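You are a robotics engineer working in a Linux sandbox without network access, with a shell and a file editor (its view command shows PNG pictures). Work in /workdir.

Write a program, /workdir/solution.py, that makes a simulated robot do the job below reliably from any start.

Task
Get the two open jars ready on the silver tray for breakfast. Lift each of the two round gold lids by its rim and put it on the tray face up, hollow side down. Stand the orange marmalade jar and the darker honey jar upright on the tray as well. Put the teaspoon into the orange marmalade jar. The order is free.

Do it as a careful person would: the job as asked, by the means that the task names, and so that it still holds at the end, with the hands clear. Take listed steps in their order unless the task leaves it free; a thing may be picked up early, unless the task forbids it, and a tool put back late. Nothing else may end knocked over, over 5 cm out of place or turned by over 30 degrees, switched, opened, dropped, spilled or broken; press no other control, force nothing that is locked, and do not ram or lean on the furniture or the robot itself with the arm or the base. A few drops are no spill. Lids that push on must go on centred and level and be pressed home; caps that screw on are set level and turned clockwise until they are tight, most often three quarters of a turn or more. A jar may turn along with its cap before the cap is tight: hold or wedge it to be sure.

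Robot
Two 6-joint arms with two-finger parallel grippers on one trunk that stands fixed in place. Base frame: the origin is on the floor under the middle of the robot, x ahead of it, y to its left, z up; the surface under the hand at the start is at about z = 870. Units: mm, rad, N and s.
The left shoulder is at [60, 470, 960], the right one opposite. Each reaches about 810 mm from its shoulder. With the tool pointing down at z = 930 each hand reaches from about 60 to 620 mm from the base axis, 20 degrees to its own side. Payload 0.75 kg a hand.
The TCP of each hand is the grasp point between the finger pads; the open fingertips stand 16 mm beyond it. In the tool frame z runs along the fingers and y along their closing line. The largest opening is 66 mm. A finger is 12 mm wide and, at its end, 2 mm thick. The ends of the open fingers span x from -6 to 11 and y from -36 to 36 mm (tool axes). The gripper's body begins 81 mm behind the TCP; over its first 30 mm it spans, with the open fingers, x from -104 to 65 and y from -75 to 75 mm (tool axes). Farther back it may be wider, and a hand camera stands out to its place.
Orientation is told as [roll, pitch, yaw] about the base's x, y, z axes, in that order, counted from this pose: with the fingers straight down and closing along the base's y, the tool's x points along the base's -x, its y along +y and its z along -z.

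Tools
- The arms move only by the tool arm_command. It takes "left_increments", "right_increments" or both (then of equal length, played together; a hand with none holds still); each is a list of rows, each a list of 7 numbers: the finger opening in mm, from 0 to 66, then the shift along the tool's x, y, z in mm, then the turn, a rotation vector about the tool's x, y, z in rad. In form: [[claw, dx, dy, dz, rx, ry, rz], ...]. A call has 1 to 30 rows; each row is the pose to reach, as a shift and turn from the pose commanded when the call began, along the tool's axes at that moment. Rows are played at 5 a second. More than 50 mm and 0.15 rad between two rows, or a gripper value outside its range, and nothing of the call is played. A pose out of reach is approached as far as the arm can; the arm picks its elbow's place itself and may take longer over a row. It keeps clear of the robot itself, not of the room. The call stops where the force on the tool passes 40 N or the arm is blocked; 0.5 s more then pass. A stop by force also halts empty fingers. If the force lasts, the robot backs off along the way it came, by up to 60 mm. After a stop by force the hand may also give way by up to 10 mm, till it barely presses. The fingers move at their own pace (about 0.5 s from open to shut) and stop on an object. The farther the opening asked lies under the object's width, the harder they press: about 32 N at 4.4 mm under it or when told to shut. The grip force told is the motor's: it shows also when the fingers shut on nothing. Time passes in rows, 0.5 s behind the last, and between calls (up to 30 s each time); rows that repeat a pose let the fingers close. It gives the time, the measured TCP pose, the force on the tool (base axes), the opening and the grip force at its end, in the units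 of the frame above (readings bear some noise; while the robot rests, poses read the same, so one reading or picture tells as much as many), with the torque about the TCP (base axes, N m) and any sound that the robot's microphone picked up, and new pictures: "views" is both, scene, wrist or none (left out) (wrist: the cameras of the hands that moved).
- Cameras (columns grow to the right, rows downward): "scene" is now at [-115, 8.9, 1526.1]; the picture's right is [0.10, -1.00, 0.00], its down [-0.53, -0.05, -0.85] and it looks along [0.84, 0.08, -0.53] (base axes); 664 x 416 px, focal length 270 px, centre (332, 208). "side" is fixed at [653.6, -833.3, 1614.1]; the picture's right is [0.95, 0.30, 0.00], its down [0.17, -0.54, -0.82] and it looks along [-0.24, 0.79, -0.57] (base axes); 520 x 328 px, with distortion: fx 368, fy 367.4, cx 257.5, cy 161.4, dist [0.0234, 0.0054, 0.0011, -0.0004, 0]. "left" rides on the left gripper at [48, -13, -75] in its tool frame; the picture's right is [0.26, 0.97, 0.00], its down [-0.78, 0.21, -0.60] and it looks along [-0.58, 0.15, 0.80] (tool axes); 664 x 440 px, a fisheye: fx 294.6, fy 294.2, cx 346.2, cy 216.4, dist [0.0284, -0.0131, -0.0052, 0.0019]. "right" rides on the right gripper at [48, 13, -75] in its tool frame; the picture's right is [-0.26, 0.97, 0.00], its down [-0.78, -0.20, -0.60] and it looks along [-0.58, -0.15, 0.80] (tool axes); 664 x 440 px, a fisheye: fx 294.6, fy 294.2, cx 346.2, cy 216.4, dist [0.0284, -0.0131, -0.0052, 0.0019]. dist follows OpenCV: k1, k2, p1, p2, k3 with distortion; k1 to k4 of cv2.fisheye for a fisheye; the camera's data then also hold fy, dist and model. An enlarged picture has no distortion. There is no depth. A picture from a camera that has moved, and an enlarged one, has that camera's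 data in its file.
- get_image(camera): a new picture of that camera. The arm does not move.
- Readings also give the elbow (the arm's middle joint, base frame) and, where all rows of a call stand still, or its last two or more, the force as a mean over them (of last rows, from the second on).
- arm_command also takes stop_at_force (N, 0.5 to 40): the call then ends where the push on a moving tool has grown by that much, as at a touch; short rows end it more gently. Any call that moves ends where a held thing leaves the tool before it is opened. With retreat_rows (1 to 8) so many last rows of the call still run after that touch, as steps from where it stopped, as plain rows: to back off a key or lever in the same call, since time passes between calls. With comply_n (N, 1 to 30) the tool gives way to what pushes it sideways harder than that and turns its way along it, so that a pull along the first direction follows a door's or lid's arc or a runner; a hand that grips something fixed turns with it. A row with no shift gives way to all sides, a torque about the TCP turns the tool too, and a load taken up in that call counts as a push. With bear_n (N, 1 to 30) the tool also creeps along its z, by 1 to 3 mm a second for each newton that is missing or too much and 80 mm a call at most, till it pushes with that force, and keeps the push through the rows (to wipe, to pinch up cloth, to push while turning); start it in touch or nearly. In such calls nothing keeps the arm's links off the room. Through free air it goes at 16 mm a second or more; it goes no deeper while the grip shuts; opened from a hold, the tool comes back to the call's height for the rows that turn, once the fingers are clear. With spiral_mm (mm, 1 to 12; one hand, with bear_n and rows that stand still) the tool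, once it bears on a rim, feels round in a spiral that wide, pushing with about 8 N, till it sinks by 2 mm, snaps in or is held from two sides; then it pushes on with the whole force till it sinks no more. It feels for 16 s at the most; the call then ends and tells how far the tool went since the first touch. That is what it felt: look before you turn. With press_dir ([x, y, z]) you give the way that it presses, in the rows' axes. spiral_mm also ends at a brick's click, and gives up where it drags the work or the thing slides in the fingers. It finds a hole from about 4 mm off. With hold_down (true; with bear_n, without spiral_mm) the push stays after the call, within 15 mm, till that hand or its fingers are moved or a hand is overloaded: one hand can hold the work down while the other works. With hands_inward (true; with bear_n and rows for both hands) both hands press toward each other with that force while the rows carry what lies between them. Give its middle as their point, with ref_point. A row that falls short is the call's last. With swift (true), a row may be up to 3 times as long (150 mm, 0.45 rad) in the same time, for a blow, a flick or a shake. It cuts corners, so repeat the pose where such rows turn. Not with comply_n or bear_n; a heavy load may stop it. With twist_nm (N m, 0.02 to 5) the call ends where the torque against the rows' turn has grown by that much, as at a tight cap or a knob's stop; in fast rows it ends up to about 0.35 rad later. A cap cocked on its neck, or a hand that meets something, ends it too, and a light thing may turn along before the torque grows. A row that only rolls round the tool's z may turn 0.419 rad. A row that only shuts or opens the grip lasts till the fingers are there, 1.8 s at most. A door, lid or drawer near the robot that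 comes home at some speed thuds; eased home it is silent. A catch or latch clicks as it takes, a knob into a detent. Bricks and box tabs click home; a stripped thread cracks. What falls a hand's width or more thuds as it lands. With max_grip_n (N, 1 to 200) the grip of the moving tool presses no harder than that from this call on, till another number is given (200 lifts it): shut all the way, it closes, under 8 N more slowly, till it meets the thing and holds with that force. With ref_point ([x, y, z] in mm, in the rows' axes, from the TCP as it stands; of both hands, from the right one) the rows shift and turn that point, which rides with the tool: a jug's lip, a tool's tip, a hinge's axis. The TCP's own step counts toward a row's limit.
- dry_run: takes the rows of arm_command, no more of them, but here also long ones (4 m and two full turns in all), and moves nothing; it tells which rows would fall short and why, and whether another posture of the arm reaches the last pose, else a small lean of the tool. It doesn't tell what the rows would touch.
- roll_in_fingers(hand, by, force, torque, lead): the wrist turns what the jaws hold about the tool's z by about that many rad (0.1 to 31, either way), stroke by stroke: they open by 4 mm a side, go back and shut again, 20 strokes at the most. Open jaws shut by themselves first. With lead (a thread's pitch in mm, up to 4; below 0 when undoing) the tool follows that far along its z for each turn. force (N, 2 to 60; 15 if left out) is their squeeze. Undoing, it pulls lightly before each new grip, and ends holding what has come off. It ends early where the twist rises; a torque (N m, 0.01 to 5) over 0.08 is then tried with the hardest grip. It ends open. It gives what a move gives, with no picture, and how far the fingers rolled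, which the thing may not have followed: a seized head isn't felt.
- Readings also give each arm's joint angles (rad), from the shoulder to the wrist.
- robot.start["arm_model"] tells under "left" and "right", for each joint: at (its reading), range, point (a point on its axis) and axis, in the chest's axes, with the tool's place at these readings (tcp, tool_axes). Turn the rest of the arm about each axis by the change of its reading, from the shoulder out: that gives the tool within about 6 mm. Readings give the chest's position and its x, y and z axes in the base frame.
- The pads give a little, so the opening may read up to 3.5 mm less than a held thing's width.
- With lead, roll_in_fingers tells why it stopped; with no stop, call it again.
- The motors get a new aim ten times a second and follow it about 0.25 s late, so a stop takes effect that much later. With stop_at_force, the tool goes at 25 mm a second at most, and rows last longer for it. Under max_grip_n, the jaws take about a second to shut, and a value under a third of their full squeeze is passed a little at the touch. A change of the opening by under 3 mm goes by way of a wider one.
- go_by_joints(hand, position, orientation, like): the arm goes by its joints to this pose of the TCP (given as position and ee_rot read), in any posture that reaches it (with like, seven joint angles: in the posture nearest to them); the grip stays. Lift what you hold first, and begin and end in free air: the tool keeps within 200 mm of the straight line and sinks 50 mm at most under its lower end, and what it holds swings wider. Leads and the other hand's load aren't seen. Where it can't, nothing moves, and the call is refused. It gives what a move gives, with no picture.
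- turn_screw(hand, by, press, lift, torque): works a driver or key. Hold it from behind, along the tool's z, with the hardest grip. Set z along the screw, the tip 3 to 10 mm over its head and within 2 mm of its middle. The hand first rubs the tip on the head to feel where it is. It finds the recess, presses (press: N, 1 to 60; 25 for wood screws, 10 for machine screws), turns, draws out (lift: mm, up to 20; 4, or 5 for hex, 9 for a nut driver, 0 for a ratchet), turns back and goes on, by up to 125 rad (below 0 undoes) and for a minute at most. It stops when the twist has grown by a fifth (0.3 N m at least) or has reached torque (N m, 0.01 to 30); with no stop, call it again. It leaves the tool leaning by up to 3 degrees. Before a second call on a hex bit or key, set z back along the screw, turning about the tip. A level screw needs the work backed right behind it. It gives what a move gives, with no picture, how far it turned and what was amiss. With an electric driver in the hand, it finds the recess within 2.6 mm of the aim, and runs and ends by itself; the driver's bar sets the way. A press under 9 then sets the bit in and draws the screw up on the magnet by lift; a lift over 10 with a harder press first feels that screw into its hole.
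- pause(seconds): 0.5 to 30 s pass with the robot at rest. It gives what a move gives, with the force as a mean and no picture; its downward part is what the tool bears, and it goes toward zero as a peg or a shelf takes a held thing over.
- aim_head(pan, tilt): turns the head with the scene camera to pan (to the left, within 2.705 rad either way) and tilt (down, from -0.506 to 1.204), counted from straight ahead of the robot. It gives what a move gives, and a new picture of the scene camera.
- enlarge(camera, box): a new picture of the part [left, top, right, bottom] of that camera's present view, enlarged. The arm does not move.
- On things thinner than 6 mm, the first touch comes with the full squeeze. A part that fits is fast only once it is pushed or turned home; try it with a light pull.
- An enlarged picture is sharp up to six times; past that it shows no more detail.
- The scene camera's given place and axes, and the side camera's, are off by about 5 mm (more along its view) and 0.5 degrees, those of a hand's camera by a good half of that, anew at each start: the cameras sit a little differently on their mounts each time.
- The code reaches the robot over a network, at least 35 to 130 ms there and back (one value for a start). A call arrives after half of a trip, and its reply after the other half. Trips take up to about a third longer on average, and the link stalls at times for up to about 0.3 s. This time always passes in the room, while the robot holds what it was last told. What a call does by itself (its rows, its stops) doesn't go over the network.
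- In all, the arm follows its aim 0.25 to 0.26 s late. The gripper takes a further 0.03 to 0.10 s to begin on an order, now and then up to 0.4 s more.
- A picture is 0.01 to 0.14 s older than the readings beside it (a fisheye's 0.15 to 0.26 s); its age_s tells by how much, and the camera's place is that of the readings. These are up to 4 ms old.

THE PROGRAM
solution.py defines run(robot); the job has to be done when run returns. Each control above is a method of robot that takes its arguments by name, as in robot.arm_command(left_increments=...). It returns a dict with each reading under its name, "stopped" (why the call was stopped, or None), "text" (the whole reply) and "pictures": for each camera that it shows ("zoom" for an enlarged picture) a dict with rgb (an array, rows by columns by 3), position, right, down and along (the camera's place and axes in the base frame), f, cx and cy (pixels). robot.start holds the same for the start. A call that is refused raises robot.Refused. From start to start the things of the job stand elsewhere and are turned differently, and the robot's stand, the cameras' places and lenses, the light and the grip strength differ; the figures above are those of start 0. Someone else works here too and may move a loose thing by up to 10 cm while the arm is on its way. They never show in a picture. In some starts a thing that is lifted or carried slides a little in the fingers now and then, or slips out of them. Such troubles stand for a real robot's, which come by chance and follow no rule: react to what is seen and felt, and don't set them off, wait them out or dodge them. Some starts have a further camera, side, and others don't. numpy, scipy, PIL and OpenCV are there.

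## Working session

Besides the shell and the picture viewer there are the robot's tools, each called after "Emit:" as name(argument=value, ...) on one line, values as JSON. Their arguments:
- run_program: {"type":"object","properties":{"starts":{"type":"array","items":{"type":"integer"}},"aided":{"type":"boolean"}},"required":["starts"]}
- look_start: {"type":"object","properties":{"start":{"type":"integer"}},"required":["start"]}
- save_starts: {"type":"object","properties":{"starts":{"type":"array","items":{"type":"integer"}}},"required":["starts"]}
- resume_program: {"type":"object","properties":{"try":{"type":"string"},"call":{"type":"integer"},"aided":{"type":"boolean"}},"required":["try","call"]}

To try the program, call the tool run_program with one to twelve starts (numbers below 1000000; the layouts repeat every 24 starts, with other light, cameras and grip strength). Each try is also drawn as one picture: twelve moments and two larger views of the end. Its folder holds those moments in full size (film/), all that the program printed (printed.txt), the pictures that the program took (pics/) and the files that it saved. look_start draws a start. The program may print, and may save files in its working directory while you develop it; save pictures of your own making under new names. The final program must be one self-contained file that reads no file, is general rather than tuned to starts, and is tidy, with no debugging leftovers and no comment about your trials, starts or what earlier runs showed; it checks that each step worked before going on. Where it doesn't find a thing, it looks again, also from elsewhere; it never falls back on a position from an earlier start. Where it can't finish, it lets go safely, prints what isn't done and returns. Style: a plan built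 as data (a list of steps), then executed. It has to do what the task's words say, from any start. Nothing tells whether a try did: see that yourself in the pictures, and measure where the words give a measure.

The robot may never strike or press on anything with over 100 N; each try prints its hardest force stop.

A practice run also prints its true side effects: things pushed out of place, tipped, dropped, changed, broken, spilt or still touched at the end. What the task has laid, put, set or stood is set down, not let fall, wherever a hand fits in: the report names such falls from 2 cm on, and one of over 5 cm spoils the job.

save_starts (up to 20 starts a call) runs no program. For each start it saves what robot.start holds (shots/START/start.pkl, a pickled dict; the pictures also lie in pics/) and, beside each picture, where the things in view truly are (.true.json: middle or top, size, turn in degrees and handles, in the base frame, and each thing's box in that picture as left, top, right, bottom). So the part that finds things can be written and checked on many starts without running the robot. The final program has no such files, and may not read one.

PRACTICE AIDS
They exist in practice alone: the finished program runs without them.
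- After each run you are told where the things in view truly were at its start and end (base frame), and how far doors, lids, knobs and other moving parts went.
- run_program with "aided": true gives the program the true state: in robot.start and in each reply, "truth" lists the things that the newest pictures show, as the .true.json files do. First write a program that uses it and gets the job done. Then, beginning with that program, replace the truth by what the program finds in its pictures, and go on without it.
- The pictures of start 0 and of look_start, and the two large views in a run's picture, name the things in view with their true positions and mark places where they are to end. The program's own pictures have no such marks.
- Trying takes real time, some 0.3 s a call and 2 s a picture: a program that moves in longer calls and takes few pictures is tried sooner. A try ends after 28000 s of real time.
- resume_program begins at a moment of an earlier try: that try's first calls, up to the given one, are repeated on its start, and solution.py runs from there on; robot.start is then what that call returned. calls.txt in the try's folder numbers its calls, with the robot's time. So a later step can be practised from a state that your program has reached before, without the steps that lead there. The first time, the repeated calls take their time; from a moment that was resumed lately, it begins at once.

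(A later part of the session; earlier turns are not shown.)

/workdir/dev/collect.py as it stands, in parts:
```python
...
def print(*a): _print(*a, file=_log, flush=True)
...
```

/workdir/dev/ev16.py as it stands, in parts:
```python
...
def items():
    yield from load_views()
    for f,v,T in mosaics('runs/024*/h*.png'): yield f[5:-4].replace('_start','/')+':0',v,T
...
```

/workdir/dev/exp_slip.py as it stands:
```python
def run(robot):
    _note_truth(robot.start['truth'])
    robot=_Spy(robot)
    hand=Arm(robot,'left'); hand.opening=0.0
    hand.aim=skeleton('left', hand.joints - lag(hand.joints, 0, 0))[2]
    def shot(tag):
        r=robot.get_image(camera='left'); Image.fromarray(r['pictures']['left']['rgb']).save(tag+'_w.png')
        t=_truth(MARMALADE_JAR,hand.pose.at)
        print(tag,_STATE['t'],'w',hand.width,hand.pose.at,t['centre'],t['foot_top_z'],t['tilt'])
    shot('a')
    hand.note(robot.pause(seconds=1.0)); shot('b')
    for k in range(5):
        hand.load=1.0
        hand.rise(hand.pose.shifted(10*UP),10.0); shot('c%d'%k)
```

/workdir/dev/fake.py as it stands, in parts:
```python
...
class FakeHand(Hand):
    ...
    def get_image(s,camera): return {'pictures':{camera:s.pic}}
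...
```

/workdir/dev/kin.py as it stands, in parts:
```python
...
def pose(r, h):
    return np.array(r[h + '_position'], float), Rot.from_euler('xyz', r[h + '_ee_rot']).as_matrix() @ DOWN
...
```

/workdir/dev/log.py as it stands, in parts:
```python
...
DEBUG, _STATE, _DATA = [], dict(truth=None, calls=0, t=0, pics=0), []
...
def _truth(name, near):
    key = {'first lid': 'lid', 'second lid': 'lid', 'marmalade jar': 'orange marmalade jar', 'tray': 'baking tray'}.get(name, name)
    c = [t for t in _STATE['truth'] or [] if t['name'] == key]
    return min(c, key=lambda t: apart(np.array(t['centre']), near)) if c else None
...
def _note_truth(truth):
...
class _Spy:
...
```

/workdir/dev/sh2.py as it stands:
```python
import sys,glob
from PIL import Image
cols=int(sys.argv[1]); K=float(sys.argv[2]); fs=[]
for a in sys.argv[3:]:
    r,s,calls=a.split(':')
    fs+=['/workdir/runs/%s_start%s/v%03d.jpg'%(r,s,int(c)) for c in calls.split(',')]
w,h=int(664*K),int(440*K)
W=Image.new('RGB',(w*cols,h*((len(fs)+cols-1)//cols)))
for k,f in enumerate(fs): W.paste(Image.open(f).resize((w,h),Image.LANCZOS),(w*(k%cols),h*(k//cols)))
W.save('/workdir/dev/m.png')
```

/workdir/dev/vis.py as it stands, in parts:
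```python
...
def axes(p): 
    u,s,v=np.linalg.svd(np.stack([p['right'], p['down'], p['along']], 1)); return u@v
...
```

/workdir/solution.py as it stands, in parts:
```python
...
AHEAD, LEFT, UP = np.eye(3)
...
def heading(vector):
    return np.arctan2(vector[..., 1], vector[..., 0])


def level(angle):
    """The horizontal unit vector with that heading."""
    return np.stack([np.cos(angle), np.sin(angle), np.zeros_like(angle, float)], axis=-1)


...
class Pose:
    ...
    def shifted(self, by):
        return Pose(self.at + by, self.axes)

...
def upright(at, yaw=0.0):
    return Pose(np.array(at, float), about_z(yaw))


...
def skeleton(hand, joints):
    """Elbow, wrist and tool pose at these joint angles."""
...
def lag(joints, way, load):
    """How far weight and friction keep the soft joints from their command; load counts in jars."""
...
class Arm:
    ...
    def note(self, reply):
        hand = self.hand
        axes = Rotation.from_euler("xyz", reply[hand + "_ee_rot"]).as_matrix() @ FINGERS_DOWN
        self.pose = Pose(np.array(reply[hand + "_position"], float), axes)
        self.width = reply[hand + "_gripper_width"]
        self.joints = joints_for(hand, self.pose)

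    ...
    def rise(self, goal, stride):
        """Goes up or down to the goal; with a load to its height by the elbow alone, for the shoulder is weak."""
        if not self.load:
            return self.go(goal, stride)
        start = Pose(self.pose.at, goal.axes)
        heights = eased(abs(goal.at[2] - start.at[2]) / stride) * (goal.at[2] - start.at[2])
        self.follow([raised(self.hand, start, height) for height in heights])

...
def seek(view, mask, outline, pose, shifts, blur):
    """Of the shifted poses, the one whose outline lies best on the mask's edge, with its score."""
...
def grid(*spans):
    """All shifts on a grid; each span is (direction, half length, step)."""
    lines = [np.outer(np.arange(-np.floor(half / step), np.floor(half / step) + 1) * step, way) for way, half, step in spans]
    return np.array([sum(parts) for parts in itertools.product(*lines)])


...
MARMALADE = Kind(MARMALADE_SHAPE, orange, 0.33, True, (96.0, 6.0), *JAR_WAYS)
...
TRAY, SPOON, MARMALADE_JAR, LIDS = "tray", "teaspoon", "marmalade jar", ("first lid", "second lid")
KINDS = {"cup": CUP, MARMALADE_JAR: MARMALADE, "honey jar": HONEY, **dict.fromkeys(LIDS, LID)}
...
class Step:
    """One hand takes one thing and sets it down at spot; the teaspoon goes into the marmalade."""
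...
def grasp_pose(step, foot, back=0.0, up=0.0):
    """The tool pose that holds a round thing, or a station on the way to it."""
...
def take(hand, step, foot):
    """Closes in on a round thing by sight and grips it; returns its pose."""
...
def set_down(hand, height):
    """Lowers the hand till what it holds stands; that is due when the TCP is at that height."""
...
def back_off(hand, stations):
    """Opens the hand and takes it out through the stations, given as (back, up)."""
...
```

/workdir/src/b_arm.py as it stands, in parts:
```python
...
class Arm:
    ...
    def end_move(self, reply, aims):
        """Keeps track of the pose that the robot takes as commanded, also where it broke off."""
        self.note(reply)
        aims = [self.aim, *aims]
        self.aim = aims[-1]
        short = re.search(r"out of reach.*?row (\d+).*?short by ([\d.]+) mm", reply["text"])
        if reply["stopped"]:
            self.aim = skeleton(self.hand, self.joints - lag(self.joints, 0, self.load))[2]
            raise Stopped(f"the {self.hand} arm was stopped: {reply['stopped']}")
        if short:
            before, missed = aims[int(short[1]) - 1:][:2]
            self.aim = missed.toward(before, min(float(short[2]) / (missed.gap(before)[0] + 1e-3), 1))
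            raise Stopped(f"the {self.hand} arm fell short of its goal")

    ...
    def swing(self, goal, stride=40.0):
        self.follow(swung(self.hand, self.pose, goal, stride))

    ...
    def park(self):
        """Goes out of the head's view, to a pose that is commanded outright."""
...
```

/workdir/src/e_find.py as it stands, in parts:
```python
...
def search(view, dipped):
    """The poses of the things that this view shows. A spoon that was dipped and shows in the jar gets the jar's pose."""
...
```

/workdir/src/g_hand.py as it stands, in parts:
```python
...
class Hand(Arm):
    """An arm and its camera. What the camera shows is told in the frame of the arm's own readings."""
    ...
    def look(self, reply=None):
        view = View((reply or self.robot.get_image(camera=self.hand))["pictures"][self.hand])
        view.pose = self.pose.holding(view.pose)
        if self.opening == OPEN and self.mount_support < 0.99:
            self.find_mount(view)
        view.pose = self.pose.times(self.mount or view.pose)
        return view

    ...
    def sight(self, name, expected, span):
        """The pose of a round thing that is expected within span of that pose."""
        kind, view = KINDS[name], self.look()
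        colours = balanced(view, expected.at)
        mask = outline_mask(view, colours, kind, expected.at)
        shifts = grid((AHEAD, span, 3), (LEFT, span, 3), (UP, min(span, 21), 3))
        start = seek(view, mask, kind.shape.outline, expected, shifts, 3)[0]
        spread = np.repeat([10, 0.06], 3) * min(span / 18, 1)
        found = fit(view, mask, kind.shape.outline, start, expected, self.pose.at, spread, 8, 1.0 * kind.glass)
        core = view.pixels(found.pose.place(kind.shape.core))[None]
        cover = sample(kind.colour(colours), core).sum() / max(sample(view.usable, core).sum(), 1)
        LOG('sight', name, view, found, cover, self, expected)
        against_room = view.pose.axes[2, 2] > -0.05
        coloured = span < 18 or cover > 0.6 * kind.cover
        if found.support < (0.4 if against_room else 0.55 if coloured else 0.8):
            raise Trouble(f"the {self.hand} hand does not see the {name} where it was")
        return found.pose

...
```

View /workdir/dev/m.png

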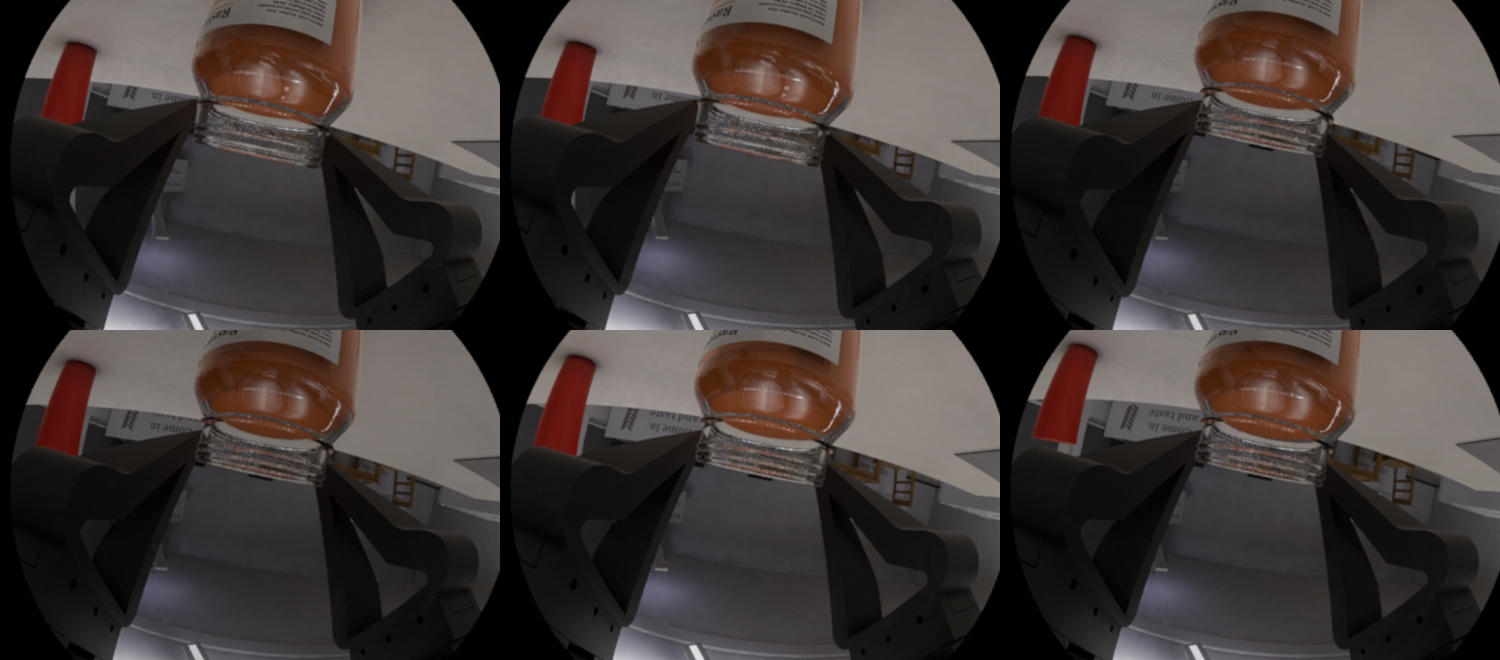

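```bash
cd /workdir && awk '$1>=129 && $1<=141' runs/024_start14/log.txt | cut -c1-200; python - <<'EOF'
s=open('dev/exp_slip.py').read()
s=s[:s.index("    shot('a')")]+'''    hand.note(robot.pause(seconds=3.0))
    hand.load=1.0
    try: hand.rise(hand.pose.shifted(50*UP),10.0)
    except Stopped as e: print(e)
    shot('a'); hand.note(robot.pause(seconds=3.0)); shot('b')
'''
open('dev/exp_slip2.py','w').write(s)
EOF
cat src/[a-z]_*.py dev/log.py dev/exp_slip2.py > solution.py
```

```text
129   240 STOPPED stopped in row 9 (left hand): the held thing left the tool; the commanded pose is now the measured one
133   249 TROUBLE the left arm was stopped: stopped in row 9 (left hand): the held thing left the tool; the commanded pose is now the measured one
138   255 scene mar [679. 406.][-14. -12.] sec [528. 105.][-4. -3.] cup [831. 123.] tra [552.  74.][-8. -8.] tea [320. 107.][-4. -3.] fir [525. -12.][-5. -1.] hon [605. -38.][-6. -1.] 0.98 /0.53/1.0 0
138   255 STEP marmalade jar left 65 0.0 0 [607.3 158.4 870. ]
141   266  sight marmalade jar sup 0.72 vis 1.00 cov 0.64 at [693.1 418.  870.7] moved [14.2 12.   0.7] tilt [-1.8 -0.8] mount 1.00 true [693.0, 418.0] foot [870.0, 973.0] tilt 0 yaw -12.0
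```

Emit:
resume_program(try="024_start14", call=128, aided=true)

```text
start 14: the program ran to its end; ended at 248 s after 5 calls; force stops 0; side effects: none; picture: runs/030_start14/film.png
truly, at the start (base frame, mm): lid middle [470.0, 342.0, 877.0], turned -180.0 degrees; baking tray middle [560.0, 82.0, 879.0], turned -90.0 degrees; lid middle [470.0, -178.0, 877.0], turned -180.0 degrees; honey jar middle [656.0, -287.0, 918.0], turned 75.0 degrees; orange marmalade jar middle [688.0, 419.0, 921.0], turned -5.0 degrees; teaspoon middle [324.0, 110.0, 877.0], turned -96.0 degrees
truly, at the end (base frame, mm): lid middle [532.0, 108.0, 881.0], turned 160.0 degrees; baking tray middle [560.0, 82.0, 879.0], turned -90.0 degrees; lid middle [530.0, -11.0, 881.0], turned -172.0 degrees; honey jar middle [611.0, -37.0, 922.0], turned 96.0 degrees; orange marmalade jar middle [693.0, 420.0, 921.0], turned -12.0 degrees; teaspoon middle [324.0, 110.0, 877.0], turned -96.0 degrees; red cup middle [850.0, 132.0, 940.0], turned -180.0 degrees; hob power key middle [399.0, -875.0, 874.0], slid to -0.0 (shut 0.0, open 2.0); hob minus key middle [399.0, -915.0, 874.0], slid to -0.0 (shut 0.0, open 2.0)
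truly, parts that move: hob power key slides from 0 (shut) to 2 (open) mm: -0 at the start, -0 to -0 on the way, -0 at the end; hob minus key slides from 0 (shut) to 2 (open) mm: -0 at the start, -0 to -0 on the way, -0 at the end
the left arm was stopped: stopped in row 9 (left hand): the held thing left the tool; the commanded pose is now the measured one
a 243.7 w 0.0 [ 699.8  418.2 1024.5] [693.0, 420.0, 921.0] [870.0, 973.0] 0
b 247.7 w 0.0 [ 699.7  418.3 1024.3] [693.0, 420.0, 921.0] [870.0, 973.0] 0
```

```bash
cd /workdir && python - <<'EOF'
p='src/g_hand.py'; s=open(p).read()
s=s.replace('''        shifts = grid((AHEAD, span, 3), (LEFT, span, 3), (UP, min(span, 21), 3))
        start = seek(view, mask, kind.shape.outline, expected, shifts, 3)[0]
''','''        toward = level(heading(expected.at - view.pose.at))
        shifts = grid((toward, span, 3), (np.cross(UP, toward), span + 9, 3), (UP, min(span, 21), 3))
        start = seek(view, mask, kind.shape.outline, expected, shifts, 3)[0]
''')
s=s.replace('''        against_room = view.pose.axes[2, 2] > -0.05
        coloured = span < 18 or cover > 0.6 * kind.cover
        if found.support < (0.4 if against_room else 0.55 if coloured else 0.8):
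''','''        if found.support < (0.4 if span < 18 else 0.55 if cover > 0.6 * kind.cover else 0.8):
''')
open(p,'w').write(s)
EOF
cat > dev/exp_slip3.py <<'EOF'
def run(robot):
    _note_truth(robot.start['truth'])
    robot=_Spy(robot)
    robot.start=robot.pause(seconds=.5); robot.start['pictures']=robot.get_image(camera='left')['pictures']
    hand=Hand(robot,'left')
    hand.aim=skeleton('left', hand.joints - lag(hand.joints, 0, 0))[2]
    foot=upright([688,419,870])
    for pitch in (55,35,75):
      for h in (92,96,99,102,105,108):
        KINDS[MARMALADE_JAR]=replace(MARMALADE,hold=(h,6.0))
        step=_STATE['step']=Step(MARMALADE_JAR,'left',np.radians(pitch))
        try:
            foot=take(hand,step,foot); w0=hand.width; grasp=hand.pose
            hand.load=1.0
            hand.rise(hand.pose.shifted(9*UP),2.5); w1=hand.width
            hand.rise(hand.pose.shifted(22*UP),10.0); w2=hand.width
            hand.look(); t=_truth(MARMALADE_JAR,hand.pose.at)
            print(pitch,h,'w',w0,w1,w2,'rose %.1f'%(hand.pose.at[2]-grasp.at[2]),'jar',t['centre'][2]-921,t['tilt'])
            set_down(hand,grasp.at[2])
        except Trouble as e: print(pitch,h,e)
        back_off(hand,(MARMALADE.approach[3],MARMALADE.approach[1]))
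EOF
cat src/[a-z]_*.py dev/log.py dev/exp_slip3.py > solution.py
```

```text
(no output)
```

Emit:
resume_program(try="024_start14", call=121, aided=true)

```text
start 14: the program ran to its end; ended at 635 s after 329 calls; force stops 0; side effects: none; picture: runs/031_start14/film.png
truly, at the start (base frame, mm): lid middle [470.0, 342.0, 877.0], turned -180.0 degrees; baking tray middle [560.0, 82.0, 879.0], turned -90.0 degrees; lid middle [470.0, -178.0, 877.0], turned -180.0 degrees; honey jar middle [656.0, -287.0, 918.0], turned 75.0 degrees; orange marmalade jar middle [688.0, 419.0, 921.0], turned -5.0 degrees; teaspoon middle [324.0, 110.0, 877.0], turned -96.0 degrees
truly, at the end (base frame, mm): lid middle [532.0, 108.0, 881.0], turned 160.0 degrees; baking tray middle [560.0, 82.0, 879.0], turned -90.0 degrees; lid middle [530.0, -11.0, 881.0], turned -172.0 degrees; honey jar middle [611.0, -37.0, 922.0], turned 96.0 degrees; orange marmalade jar middle [833.0, 398.0, 921.0], turned -46.0 degrees; teaspoon middle [324.0, 110.0, 877.0], turned -96.0 degrees; hob power key middle [399.0, -875.0, 874.0], slid to -0.0 (shut 0.0, open 2.0); red cup middle [850.0, 132.0, 940.0], turned -180.0 degrees; hob minus key middle [399.0, -915.0, 874.0], slid to -0.0 (shut 0.0, open 2.0)
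truly, parts that move: hob power key slides from 0 (shut) to 2 (open) mm: -0 at the start, -0 to -0 on the way, -0 at the end; hob minus key slides from 0 (shut) to 2 (open) mm: -0 at the start, -0 to -0 on the way, -0 at the end; island upper wide drawer slides from 0 (shut) to 430 (open) mm: 0 at the start, 0 to 0 on the way, 0 at the end
55 92 the left arm was stopped: stopped in row 7 (left hand): the held thing left the tool; the commanded pose is now the measured one
55 96 the marmalade jar is not in the left hand
55 99 the marmalade jar is not in the left hand
55 102 the marmalade jar is not in the left hand
55 105 the marmalade jar is not in the left hand
55 108 w 62.9 54.1 54.1 rose 23.6 jar 16.0 0
35 92 the marmalade jar is not in the left hand
35 96 the marmalade jar is not in the left hand
35 99 the left arm was stopped: stopped in row 5 (left hand): the held thing left the tool; the commanded pose is now the measured one
35 102 the marmalade jar is not in the left hand
35 105 the marmalade jar is not in the left hand
35 108 the marmalade jar is not in the left hand
75 92 the marmalade jar is not in the left hand
75 96 the left hand does not see the marmalade jar where it was
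75 99 the left hand does not see the marmalade jar where it was
75 102 the left hand does not see the marmalade jar where it was
75 105 the left hand does not see the marmalade jar where it was
75 108 the left hand does not see the marmalade jar where it was
```

```bash
cd /workdir && head -32 runs/031_start14/log.txt | cut -c1-200; ls runs/031_start14 | head -30 | tr '\n' ' '
```

```text
  4   230  sight marmalade jar sup 0.77 vis 1.00 cov 0.70 at [687.3 418.8 870.2] moved [-0.7 -0.2  0.2] tilt [-0.8 -0.6] mount 0.95 true [688.0, 419.0] foot [870.0, 973.0] tilt 0 yaw -5.0
  6   233  sight marmalade jar sup 0.76 vis 0.91 cov 0.66 at [687.5 419.3 870.1] moved [ 0.2  0.5 -0.1] tilt [-0.9 -0.6] mount 0.95 true [688.0, 419.0] foot [870.0, 973.0] tilt 0 yaw -5.0
  8   234  sight marmalade jar sup 0.77 vis 0.88 cov 0.66 at [687.6 419.1 869.6] moved [ 0.1 -0.1 -0.5] tilt [-1.1 -0.7] mount 0.95 true [688.0, 419.0] foot [870.0, 973.0] tilt 0 yaw -5.0
 10   236  sight marmalade jar sup 0.76 vis 0.88 cov 0.66 at [687.8 419.2 869.7] moved [0.2 0.  0.1] tilt [-1.2 -0.7] mount 0.95 true [688.0, 419.0] foot [870.0, 973.0] tilt 0 yaw -5.0
 12   238  sight marmalade jar sup 0.66 vis 0.75 cov 0.55 at [688.4 419.8 869.6] moved [ 0.6  0.7 -0.1] tilt [-1.1 -0.9] mount 0.95 true [688.0, 419.0] foot [870.0, 973.0] tilt 0 yaw -5.0
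 14   239  sight marmalade jar sup 0.62 vis 0.75 cov 0.55 at [688.7 419.8 869.9] moved [0.3 0.  0.3] tilt [-0.9 -1. ] mount 0.95 true [688.0, 419.0] foot [870.0, 973.0] tilt 0 yaw -5.0
 16   240  sight marmalade jar sup 0.65 vis 0.76 cov 0.57 at [688.4 420.2 869.7] moved [-0.4  0.3 -0.2] tilt [-0.6 -1. ] mount 0.95 true [688.0, 419.0] foot [870.0, 973.0] tilt 0 yaw -5.0
 17   243 MOVED orange marmalade jar [688.0, 419.0, 921.0] -> [694.0, 418.0, 922.0] yaw -5.0 -> -4.0 tilt 0
 17   243   grasp err [ 2.9 -0.6 -1.8] deg [-0.2 -0.1 -0.2] w 66.0 F [-20.6   1.1   0.5] q [-0.08, 0.47, 1.53, 0.0, 0.17, 0.02]
 19   246   gripped err [ 7.  -0.7  5.1] deg [-0.2 -1.2 -0.2] w 58.2 F [-9.5 -0.3 -0.6] q [-0.08, 0.47, 1.51, 0.01, 0.17, 0.02]
 20   249 STOPPED stopped in row 7 (left hand): the held thing left the tool; the commanded pose is now the measured one
 25   257  sight marmalade jar sup 0.74 vis 1.00 cov 0.70 at [698.3 417.2 870.4] moved [ 9.9 -3.   0.7] tilt [-1.9 -0.8] mount 0.95 true [699.0, 417.0] foot [870.0, 973.0] tilt 0 yaw -5.0
 27   260  sight marmalade jar sup 0.64 vis 1.00 cov 0.66 at [699.3 417.4 870.1] moved [ 1.   0.3 -0.3] tilt [-1.7 -0.8] mount 0.95 true [699.0, 417.0] foot [870.0, 973.0] tilt 0 yaw -5.0
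 29   261  sight marmalade jar sup 0.74 vis 0.99 cov 0.66 at [699.6 417.4 870.2] moved [0.3 0.  0.1] tilt [-1.7 -0.7] mount 0.95 true [699.0, 417.0] foot [870.0, 973.0] tilt 0 yaw -5.0
 31   263  sight marmalade jar sup 0.72 vis 0.96 cov 0.65 at [699.4 417.6 869.8] moved [-0.2  0.1 -0.4] tilt [-1.5 -0.7] mount 0.95 true [699.0, 417.0] foot [870.0, 973.0] tilt 0 yaw -5.0
 33   265  sight marmalade jar sup 0.72 vis 0.81 cov 0.52 at [699.9 418.1 869.6] moved [ 0.5  0.6 -0.3] tilt [-1.3 -1.3] mount 0.95 true [699.0, 417.0] foot [870.0, 973.0] tilt 0 yaw -5.0
 35   266  sight marmalade jar sup 0.74 vis 0.81 cov 0.54 at [700.  418.2 869.9] moved [0.1 0.1 0.3] tilt [-1.3 -1.4] mount 0.95 true [699.0, 417.0] foot [870.0, 973.0] tilt 0 yaw -5.0
 37   267  sight marmalade jar sup 0.72 vis 0.80 cov 0.54 at [700.3 418.3 869.8] moved [ 0.2  0.1 -0.1] tilt [-1.4 -1.4] mount 0.95 true [699.0, 417.0] foot [870.0, 973.0] tilt 0 yaw -5.0
 38   270   grasp err [ -3.4  -0.8 -16.2] deg [-0.4  2.1 -0.1] w 66.1 F [-21.2  -0.3  -0.4] q [-0.08, 0.5, 1.5, 0.01, 0.2, 0.03]
 40   273   gripped err [ -3.5  -0.8 -16.5] deg [-0.3  2.3  0.1] w 65.8 F [11.2  1.4  5.8] q [-0.09, 0.5, 1.5, 0.0, 0.2, 0.02]
 45   281  sight marmalade jar sup 0.71 vis 1.00 cov 0.68 at [710.7 413.6 871.1] moved [22.4 -6.5  1.4] tilt [-2.6 -0.6] mount 0.95 true [711.0, 414.0] foot [870.0, 973.0] tilt 0 yaw -7.0
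 47   284  sight marmalade jar sup 0.70 vis 1.00 cov 0.70 at [710.8 413.7 871.6] moved [0.1 0.  0.5] tilt [-2.4 -0.8] mount 0.95 true [711.0, 414.0] foot [870.0, 973.0] tilt 0 yaw -7.0
 49   286  sight marmalade jar sup 0.69 vis 1.00 cov 0.70 at [710.7 413.8 870.9] moved [-0.1  0.1 -0.7] tilt [-2.1 -0.8] mount 0.95 true [711.0, 414.0] foot [870.0, 973.0] tilt 0 yaw -7.0
 51   288  sight marmalade jar sup 0.66 vis 1.00 cov 0.68 at [711.7 414.4 870.2] moved [ 1.   0.6 -0.6] tilt [-1.9 -0.8] mount 0.95 true [711.0, 414.0] foot [870.0, 973.0] tilt 0 yaw -7.0
 53   290  sight marmalade jar sup 0.74 vis 0.94 cov 0.67 at [711.3 414.4 870. ] moved [-0.4  0.  -0.2] tilt [-1.7 -0.8] mount 0.95 true [711.0, 414.0] foot [870.0, 973.0] tilt 0 yaw -7.0
 55   291  sight marmalade jar sup 0.76 vis 0.93 cov 0.67 at [710.9 414.4 869.8] moved [-0.4  0.  -0.2] tilt [-1.4 -0.8] mount 0.95 true [711.0, 414.0] foot [870.0, 973.0] tilt 0 yaw -7.0
 57   293  sight marmalade jar sup 0.70 vis 0.80 cov 0.53 at [711.5 414.5 869.6] moved [ 0.6  0.1 -0.3] tilt [-1.2 -1. ] mount 0.95 true [711.0, 414.0] foot [870.0, 973.0] tilt 0 yaw -7.0
 59   294  sight marmalade jar sup 0.69 vis 0.79 cov 0.53 at [711.5 415.1 869.7] moved [0.  0.6 0.2] tilt [-1.1 -1.2] mount 0.95 true [711.0, 414.0] foot [870.0, 973.0] tilt 0 yaw -7.0
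 61   295  sight marmalade jar sup 0.65 vis 0.78 cov 0.54 at [711.6 414.8 869.8] moved [ 0.1 -0.3  0.1] tilt [-0.8 -0.9] mount 0.95 true [711.0, 414.0] foot [870.0, 973.0] tilt 0 yaw -7.0
 62   298   grasp err [ -2.9  -0.6 -16.4] deg [-0.3  2.2 -0. ] w 66.2 F [-20.    0.3   1. ] q [-0.09, 0.54, 1.41, 0.0, 0.25, 0.02]
 64   301   gripped err [ -2.9  -0.5 -16.6] deg [-0.3  2.2  0. ] w 65.8 F [3.7 0.7 5.4] q [-0.09, 0.54, 1.42, 0.0, 0.25, 0.01]
 69   308  sight marmalade jar sup 0.69 vis 1.00 cov 0.68 at [721.2 410.3 871.1] moved [32.8 -9.9  1.4] tilt [-3.5 -0.6] mount 0.95 true [722.0, 412.0] foot [870.0, 973.0] tilt 0 yaw -9.0
calls.txt film film.png joints.txt log.txt pics printed.txt solution.py v004.jpg v006.jpg v008.jpg v010.jpg v012.jpg v014.jpg v016.jpg v025.jpg v027.jpg v029.jpg v031.jpg v033.jpg v035.jpg v037.jpg v045.jpg v047.jpg v049.jpg v051.jpg v053.jpg v055.jpg v057.jpg v059.jpg 
```

```bash
cd /workdir && grep -n STOPPED runs/024_start16/log.txt | head -3 | cut -c1-300; N=$(grep STOPPED runs/024_start16/log.txt | head -1 | awk '{print $1}'); awk -v n=$N '$1>=n-3 && $1<=n+16' runs/024_start16/joints.txt | cut -c1-150; echo; awk '$1>=17 && $1<=28' runs/031_start14/joints.txt | cut -c1-150; grep -h STOPPED runs/0{0,1,21,22,23}*/log.txt | cut -c10-250 | sort | uniq -c | sort -rn | head
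```

```text
11: 29    59 STOPPED stopped in row 13 (right hand): the force on the tool passed its limit at 40 N (the readings are from after the stop); the commanded pose is now the measured one
42: 92   173 STOPPED stopped in row 6 (right hand): the force on the tool passed its limit at 40 N (the readings are from after the stop); the commanded pose is now the measured one
57:123   233 STOPPED stopped in row 10 (right hand): the force on the tool passed its limit at 40 N (the readings are from after the stop); the commanded pose is now the measured one
26 r n 2 q   458   817  1129    -2  -129    -6 | lag    -1    32     6    -3     7    -1 | z 963.2 F [-2.6 -1.  -2.8]
27 r n 4 q   459   816  1128     0  -128    -8 | lag     0    32     6     0     7    -2 | z 963.5 F [ 3.9 -1.5 -0.3]
28 r n 9 q   458   814   951     1    44     1 | lag    -1    47    19     1     9     1 | z 1017.5 F [-18.4  -2.1  -9.4]
29 r n28 q   586   813   973     1    42     3 | lag  -235   109   -42     1    57     2 | z 1007.9 F [-23.1  -1.1  -3.8]
30 r n19 q   456   841   952    -5    44   -14 | lag     0    46    21    -5    18    -5 | z 996.5 F [-29.1   5.4  -4.4]
31 r n 5 q   456   842  1009     0   -15   -21 | lag     0    50     6     3    19    -7 | z 979.4 F [ 4.4 -1.4  0.5]
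32 r n 3 q   453   842  1027    -1   -28   -16 | lag     2    49    12     3    18    -3 | z 973.5 F [6.7 0.8 0.7]
33 r n 2 q   450   841  1043    -3   -40   -23 | lag     1    49    13     3    20    -6 | z 968.8 F [ 9.3  2.1 -0.4]
34 r n 2 q   448   843  1053    -7   -57   -21 | lag     4    51     9     1    17    -5 | z 966.0 F [11.8  3.6  0.3]
35 r n 2 q   445   842  1065   -14   -79   -19 | lag     2    48     9    -5     8    -3 | z 965.6 F [18.   5.3  1.4]
36 r n 4 q   445   841  1076   -10  -101   -15 | lag     0    48     2     0     2     4 | z 965.2 F [21.6  1.9  1.6]
37 r n 2 q   445   841  1078    -8  -106   -13 | lag     0    32     9     2    -1     2 | z 965.2 F [9.5 1.4 6.4]
38 r n 4 q   444   841  1079   -14  -108    -9 | lag    -1    32    10    -4    -3     5 | z 965.3 F [-4.7 -0.6 -1.4]
39 r n 9 q   444   720  1293    -9  -171   -15 | lag     0    77     1     6    12    -6 | z 964.4 F [25.4  1.7 -5.5]
40 r n 7 q   437   446  1622   -20  -226   -16 | lag    -1    67     5    -3    10    -7 | z 1008.2 F [20.5  1.6 -4.1]
41 r n 7 q   437   224  1744   -18  -125   -17 | lag    -5    70    -8    -5     9    -8 | z 1069.3 F [18.5 -1.1 -2.5]
42 r n27 q  -464  -260  1520    51  1898     2 | lag    39    42     1    51     4     0 | z 1157.2 F [ 2.5  0.9 -5. ]

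17 l n10 q   -81   469  1529     4   172    20 | lag     3    18     1     4    -1     0 | z 963.3 F [-20.6   1.1   0.5]
18 l n 2 q   -80   470  1522     7   176    25 | lag     1    27     0     2     6     5 | z 965.5 F [-18.6  -0.1  -2.7]
19 l n 4 q   -81   470  1514     6   166    20 | lag     0    27    -8     2    -3     0 | z 970.2 F [-9.5 -0.3 -0.6]
20 l n 7 q   -79   470  1459     5   195    26 | lag     2    41    -1    -1     5     5 | z 989.8 F [-5.2  1.5 -1.2]
21 l n 4 q   -80   470  1459     8   193    25 | lag     0    41    14     3    12    -1 | z 990.3 F [ 7.4 -0.7  3.4]
22 l n 9 q   -79   368  1598    10   194    23 | lag     0    67     1     1    21    -2 | z 991.5 F [21.   0.9 -0.1]
23 l n 7 q   -78   116  1809     2   238    19 | lag    -4    61    -4    -8    19    -4 | z 1035.7 F [17.3  0.2 -1.3]
24 l n 4 q   -83   115  1740     1   508    24 | lag     2    41    21     1     7    -2 | z 1024.6 F [-7.6  0.5 -6.3]
26 l n 5 q   -85   320  1591     3   453    18 | lag     2    25    24     3    17     1 | z 983.3 F [-17.    0.5  -1.7]
28 l n 3 q   -85   320  1573    -4   464    15 | lag    -4    56    16    -4    14    -4 | z 989.2 F [-6.1 -0.6 -8.9]
      1  STOPPED stopped in row 9 (left hand): the held thing left the tool; the commanded pose is now the measured one
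      1  STOPPED stopped in row 9 (left hand): the force on the tool passed its limit at 47 N (the readings are from after the stop); the commanded pose is now the measured one
      1  STOPPED stopped in row 2 (right hand): the force on the tool passed its limit at 40 N (the readings are from after the stop); the commanded pose is now the measured one
      1  STOPPED stopped in row 1 (left hand): the force on the tool passed its limit at 40 N (the readings are from after the stop); the commanded pose is now the measured onegrep: runs/022*/log.txt: No such file or directory
grep: runs/023*/log.txt: No such file or directory
```

```bash
cd /workdir && sed -i 's/self.joints - lag(self.joints, 0, self.load))\[2\]/self.joints - lag(self.joints, 0, 0))[2]/' src/b_arm.py && cat > dev/exp_slip3.py <<'EOF'
def run(robot):
    _note_truth(robot.start['truth'])
    robot=_Spy(robot)
    hand=Hand(robot,'left'); hand.park()
    foot=upright([688,419,870]); home=foot.at; fresh=True
    for pitch in (55,35,75):
      for h in (93,96,99,102,105):
        KINDS[MARMALADE_JAR]=replace(MARMALADE,hold=(h,6.0))
        step=_STATE['step']=Step(MARMALADE_JAR,'left',np.radians(pitch))
        if fresh: hand.swing(grasp_pose(step,foot,150,120)); fresh=False
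        try:
            foot=take(hand,step,foot); w0=hand.width; grasp=hand.pose; e=grasp.at[2]-grasp_pose(step,foot).at[2]
            hand.load=1.0
            hand.rise(hand.pose.shifted(9*UP),2.5); w1=hand.width
            hand.rise(hand.pose.shifted(22*UP),10.0); w2=hand.width
            hand.look(); t=_truth(MARMALADE_JAR,hand.pose.at)
            print(pitch,h,'e %.1f'%e,'w',w0,w1,w2,'rose %.1f'%(hand.pose.at[2]-grasp.at[2]),'jar',t['centre'][2]-921,t['tilt'])
            set_down(hand,grasp.at[2])
        except Trouble as e: print(pitch,h,str(e)[:90])
        back_off(hand,(MARMALADE.approach[3],MARMALADE.approach[1]))
EOF
cat src/[a-z]_*.py dev/log.py dev/exp_slip3.py > solution.py
```

```text
(no output)
```

Emit:
run_program(starts=[14], aided=true)

```text
start 14: the program ran to its end; ended at 464 s after 340 calls; force stops 1, the hardest at 40 N; side effects: none; picture: runs/032_start14/film.png
truly, at the start (base frame, mm): lid middle [470.0, 342.0, 877.0], turned -180.0 degrees; baking tray middle [560.0, 82.0, 879.0], turned -90.0 degrees; lid middle [470.0, -178.0, 877.0], turned -180.0 degrees; honey jar middle [656.0, -287.0, 918.0], turned 75.0 degrees; orange marmalade jar middle [688.0, 419.0, 921.0], turned -5.0 degrees; teaspoon middle [324.0, 110.0, 877.0], turned -96.0 degrees
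truly, at the end (base frame, mm): lid middle [470.0, 342.0, 877.0], turned -180.0 degrees; baking tray middle [560.0, 82.0, 879.0], turned -90.0 degrees; lid middle [470.0, -178.0, 877.0], turned -180.0 degrees; honey jar middle [656.0, -287.0, 918.0], turned 75.0 degrees; orange marmalade jar middle [737.0, 411.0, 921.0], turned -2.0 degrees; teaspoon middle [324.0, 110.0, 877.0], turned -96.0 degrees; red cup middle [850.0, 132.0, 940.0], turned -180.0 degrees
55 93 e 2.2 w 56.3 54.9 54.9 rose 34.3 jar 33.0 0
55 96 the left hand does not see the marmalade jar where it was
55 99 e 1.7 w 55.2 55.2 55.1 rose 32.1 jar 33.0 0
55 102 e 0.5 w 55.0 55.0 55.0 rose 32.5 jar 33.0 0
55 105 e 0.6 w 54.9 54.9 54.9 rose 32.5 jar 33.0 0
35 93 the left arm was stopped: stopped in row 5 (left hand): the held thing left the tool; the 
35 96 e -2.7 w 61.1 54.8 54.8 rose 33.1 jar 28.0 1
35 99 e -2.2 w 57.7 55.1 55.1 rose 27.1 jar 25.0 0
35 102 e -3.0 w 56.1 55.1 55.1 rose 31.0 jar 30.0 1
35 105 e -2.3 w 55.2 55.2 55.2 rose 31.3 jar 32.0 0
75 93 the marmalade jar is not in the left hand
75 96 e -4.8 w 62.0 55.1 54.7 rose 32.3 jar 25.0 0
75 99 e -5.2 w 60.5 55.4 55.4 rose 30.2 jar 25.0 1
75 102 e -5.3 w 57.7 55.1 55.1 rose 30.7 jar 28.0 0
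75 105 e -5.6 w 55.1 54.9 54.9 rose 30.6 jar 31.0 0
```

```bash
cd /workdir && grep -n "STOPPED" -B3 -A3 runs/032_start14/log.txt | cut -c1-190; awk '$1>=14 && $1<=34' runs/032_start14/log.txt | cut -c1-190
```

```text
41-112   163  sight marmalade jar sup 0.76 vis 0.95 cov 0.68 at [688.3 420.6 870.5] moved [0.3 0.6 0. ] tilt [-1.  -0.6] mount 1.00 true [688.0, 420.0] foot [870.0, 973.0] tilt 0 yaw -4.0
42-113   166   grasp err [-0.9  0.5 -0.7] deg [ 0.2 -0.2  0.1] w 65.9 F [-23.6  -1.3  -3.9] q [-0.08, 0.56, 1.19, -0.0, 0.76, 0.02]
43-115   168   gripped err [-0.8  0.7  1.6] deg [ 0.1 -0.2  0.1] w 59.1 F [ 1.5 -0.2  1.2] q [-0.08, 0.56, 1.18, -0.0, 0.77, 0.02]
44:117   173 STOPPED stopped in row 5 (left hand): the held thing left the tool; the commanded pose is now the measured one
45-122   181  sight marmalade jar sup 0.81 vis 1.00 cov 0.69 at [696.2 420.2 870.5] moved [ 7.9 -0.4  0. ] tilt [-1.8 -0.5] mount 1.00 true [697.0, 421.0] foot [870.0, 973.0] tilt 0 yaw -2.0
46-124   184  sight marmalade jar sup 0.74 vis 1.00 cov 0.72 at [696.6 421.4 870.4] moved [ 0.4  1.3 -0.1] tilt [-1.5 -0.6] mount 1.00 true [697.0, 421.0] foot [870.0, 973.0] tilt 0 yaw -2.0
47-126   185  sight marmalade jar sup 0.78 vis 1.00 cov 0.68 at [696.1 421.2 870.4] moved [-0.5 -0.2  0. ] tilt [-1.1 -0.6] mount 1.00 true [697.0, 421.0] foot [870.0, 973.0] tilt 0 yaw -2.0
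--
79-204   281  sight marmalade jar sup 0.81 vis 0.88 cov 0.66 at [741.1 408.3 870.5] moved [ 0.3 -0.1 -0.1] tilt [-0.7 -0.5] mount 1.00 true [741.0, 408.0] foot [870.0, 973.0] tilt 0 yaw -5.0
80-205   284   grasp err [ 0.6 -1.  -3.5] deg [-0.3  0.2 -0. ] w 66.0 F [-36.1   1.   -7.7] q [-0.09, 0.85, 0.64, 0.0, 1.04, 0.01]
81-207   287   gripped err [ 1.3 -0.5 -2.3] deg [-0.4 -0.1  0.1] w 55.2 F [12.7  0.6  3.7] q [-0.09, 0.85, 0.63, 0.0, 1.03, 0.01]
82:212   294 STOPPED stopped in row 3 (left hand): the force on the tool passed its limit at 40 N (the readings are from after the stop); the commanded pose is now the measured one
83-212   294   touch [-0.8]
84-213   295   down err [ 5.7  0.2 -0.1] deg [-0.2  0.3  0.1] w 55.2 F [17.2 -0.4  6.2] q [-0.09, 0.87, 0.6, 0.01, 1.04, 0.0]
85-213   295   look down true [745.0, 406.0] foot [870.0, 973.0] tilt 0 yaw -5.0
 21    35   touch [  2.   -1.4  -4.9  -9.5 -10.4 -10.7]
 22    36   down err [-13.1   0.6   1.3] deg [-0.2 -1.6  0.5] w 54.9 F [ 5.2  0.8 -1.6] q [-0.08, 0.44, 1.57, -0.01, 0.11, 0.02]
 22    36   look down true [687.0, 420.0] foot [870.0, 973.0] tilt 0 yaw -4.0
 27    44  sight marmalade jar sup 0.82 vis 0.95 cov 0.66 at [686.5 420.3 870.5] moved [-3.8 -0.2 -3. ] tilt [-1.  -0.8] mount 0.98 true [687.0, 420.0] foot [870.0, 973.0] tilt 0 yaw -4.0
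 29    47  sight marmalade jar sup 0.64 vis 0.88 cov 0.68 at [686.8 420.3 870.6] moved [ 0.2 -0.   0.1] tilt [-0.7 -0.7] mount 0.98 true [687.0, 420.0] foot [870.0, 973.0] tilt 0 yaw -4.0
 31    49  sight marmalade jar sup 0.42 vis 0.75 cov 0.67 at [689.4 421.5 874.5] moved [2.7 1.2 3.9] tilt [-1.2 -1.6] mount 0.98 true [687.0, 420.0] foot [870.0, 973.0] tilt 0 yaw -4.0
 33    50  sight marmalade jar sup 0.39 vis 0.75 cov 0.61 at [690.7 421.8 875.6] moved [1.3 0.3 1.1] tilt [-1.5 -2.1] mount 0.98 true [687.0, 420.0] foot [870.0, 973.0] tilt 0 yaw -4.0
```

```bash
cd /workdir && python dev/sh2.py 2 1.1 032:14:31,33; ls runs/032_start14/pics | head -30 | tr '\n' ' '; cat runs/032_start14/pics/$(ls runs/032_start14/pics | grep json | sed -n 5p) | head -c 900
```

```text
000_left.json 000_left.png 000_right.json 000_right.png 000_scene.json 000_scene.png 000_side.json 000_side.png 007_left.json 007_left.png 009_left.json 009_left.png 011_left.json 011_left.png 019_left.json 019_left.png 034_left.json 034_left.png 036_left.json 036_left.png 038_left.json 038_left.png 041_left.json 041_left.png 046_left.json 046_left.png 048_left.json 048_left.png 050_left.json 050_left.png {"position": [495.9, 421.8, 1046.3], "right": [-0.1011, 0.9784, -0.1801], "down": [0.1512, 0.194, 0.9693], "along": [0.9833, 0.0708, -0.1676], "f": 294.6, "cx": 346.2, "cy": 216.4, "fy": 294.2, "dist": [0.0284, -0.0131, -0.0052, 0.0019], "model": "fisheye", "age_s": 0.243}
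```

View /workdir/dev/m.png

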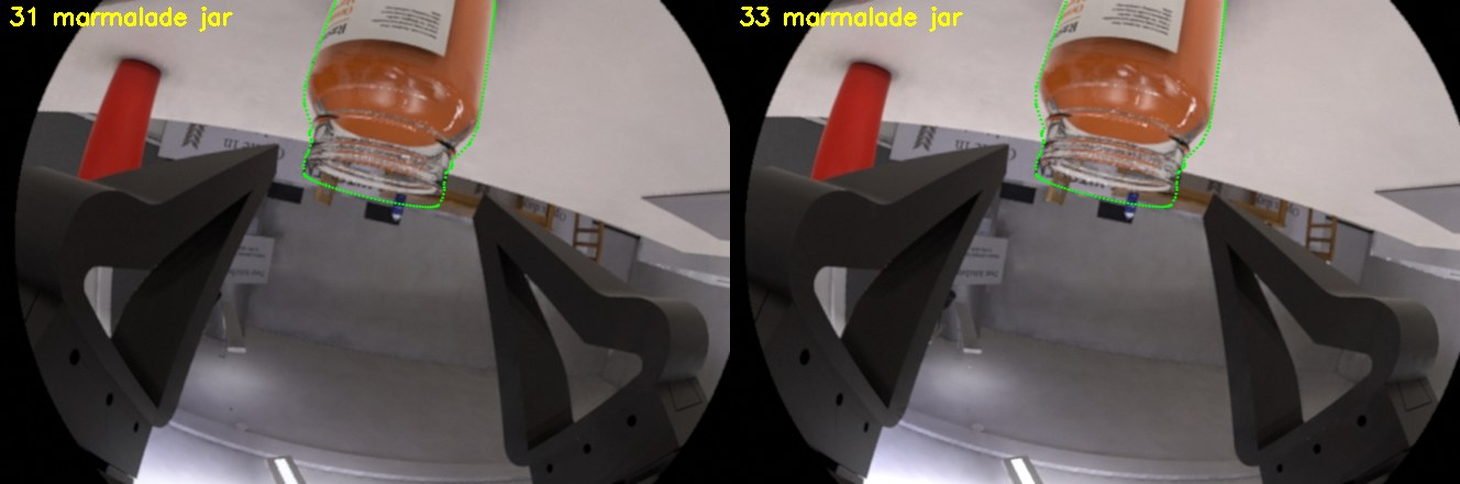

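```bash
cd /workdir && cat > dev/jumps.py <<'EOF'
import sys,glob,re,numpy as np
np.set_printoptions(precision=1,suppress=True,linewidth=200)
for r in sorted(sum([glob.glob('/workdir/runs/'+a+'*') for a in sys.argv[1:]],[])):
    try: L=open(r+'/log.txt').read().split('\n')
    except: continue
    S=[];step=''
    for l in L:
        if 'STEP' in l: S=[]; step=' '.join(l.split('STEP ')[1].split()[:5])
        m=re.search(r'sight \w+ jar sup ([\d.]+).* at \[(.*?)\] moved',l)
        if m: S.append((float(m[1]),np.array(m[2].split(),float)))
        if 'grasp err' in l and S:
            d=S[-1][1]-S[1 if len(S)>3 else 0][1]
            if abs(d[2])>2.5 or abs(d[0])>4 or S[-1][0]<0.6: print(r[14:],l.split()[0],step,'sup',[s for s,_ in S],'drift',d)
            S=[]
EOF
python dev/jumps.py 024 032
```

```text
024_start12 206 marmalade jar right 65 0.0 sup [0.86, 0.76, 0.78, 0.81] drift [ 7.9 -1.7  0.7]
024_start12 280 marmalade jar right 55 0.0 sup [0.64, 0.63, 0.66, 0.51] drift [-1.1 -6.8 -0.3]
024_start12 523 marmalade jar right 45 -0.5 sup [0.66, 0.62, 0.69, 0.65] drift [ 3.8 -3.2  2.9]
024_start14 126 marmalade jar left 55 0.0 sup [0.73, 0.82, 0.65, 0.55] drift [ 0.7  0.8 -0.4]
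024_start15 103 honey jar right 55 0.0 sup [0.82, 0.84, 0.82, 0.55] drift [ 0.9 -3.9  0.4]
024_start16 88 honey jar right 75 0.0 sup [0.81, 0.83, 0.78, 0.84, 0.83] drift [  4.8 -10.9  -0.3]
024_start16 152 honey jar right 65 0.0 sup [0.83, 0.85, 0.72, 0.79, 0.82] drift [ 4.5 -6.6 -1.3]
024_start16 499 marmalade jar left 55 0.0 sup [0.83, 0.79, 0.73, 0.59, 0.61, 0.56] drift [ 2.7 -6.5  1.6]
024_start9 45 honey jar right 45 0.0 sup [0.9, 0.93, 0.84, 0.76] drift [2.6 0.3 2.8]
032_start14 10  sup [0.79, 0.68, 0.48] drift [2.7 1.6 2.9]
032_start14 46  sup [0.82, 0.64, 0.42, 0.39, 0.84, 0.69, 0.45, 0.44, 0.53] drift [ 1.3  1.3 -0.2]
032_start14 68  sup [0.86, 0.7, 0.52] drift [ 1.8  0.7 -0.2]
032_start14 90  sup [0.81, 0.71, 0.56] drift [ 1.1  0.7 -0.4]
```

```bash
cd /workdir && python - <<'EOF'
import glob,re,numpy as np
H={}
for f in glob.glob('runs/02[14]*/log.txt'):
    for l in open(f):
        if 'STEP' in l: n='lid' if 'lid' in l else 'jar'
        m=re.search(r'look (lifted|carried).*foot \[([\d.]+)',l)
        if m: H.setdefault((n,m[1]),[]).append(float(m[2])-870)
for k,v in H.items(): print(k,len(v),np.percentile(v,[0,5,25,50,75,95,100]))
EOF
```

```text
('lid', 'lifted') 32 [33. 33. 34. 35. 35. 36. 37.]
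('lid', 'carried') 32 [32.   34.   35.75 36.   37.   38.   40.  ]
('jar', 'lifted') 42 [ 4.   40.1  44.25 47.5  50.   52.   56.  ]
('jar', 'carried') 32 [39.  41.1 43.  45.  48.  49.  51. ]
```

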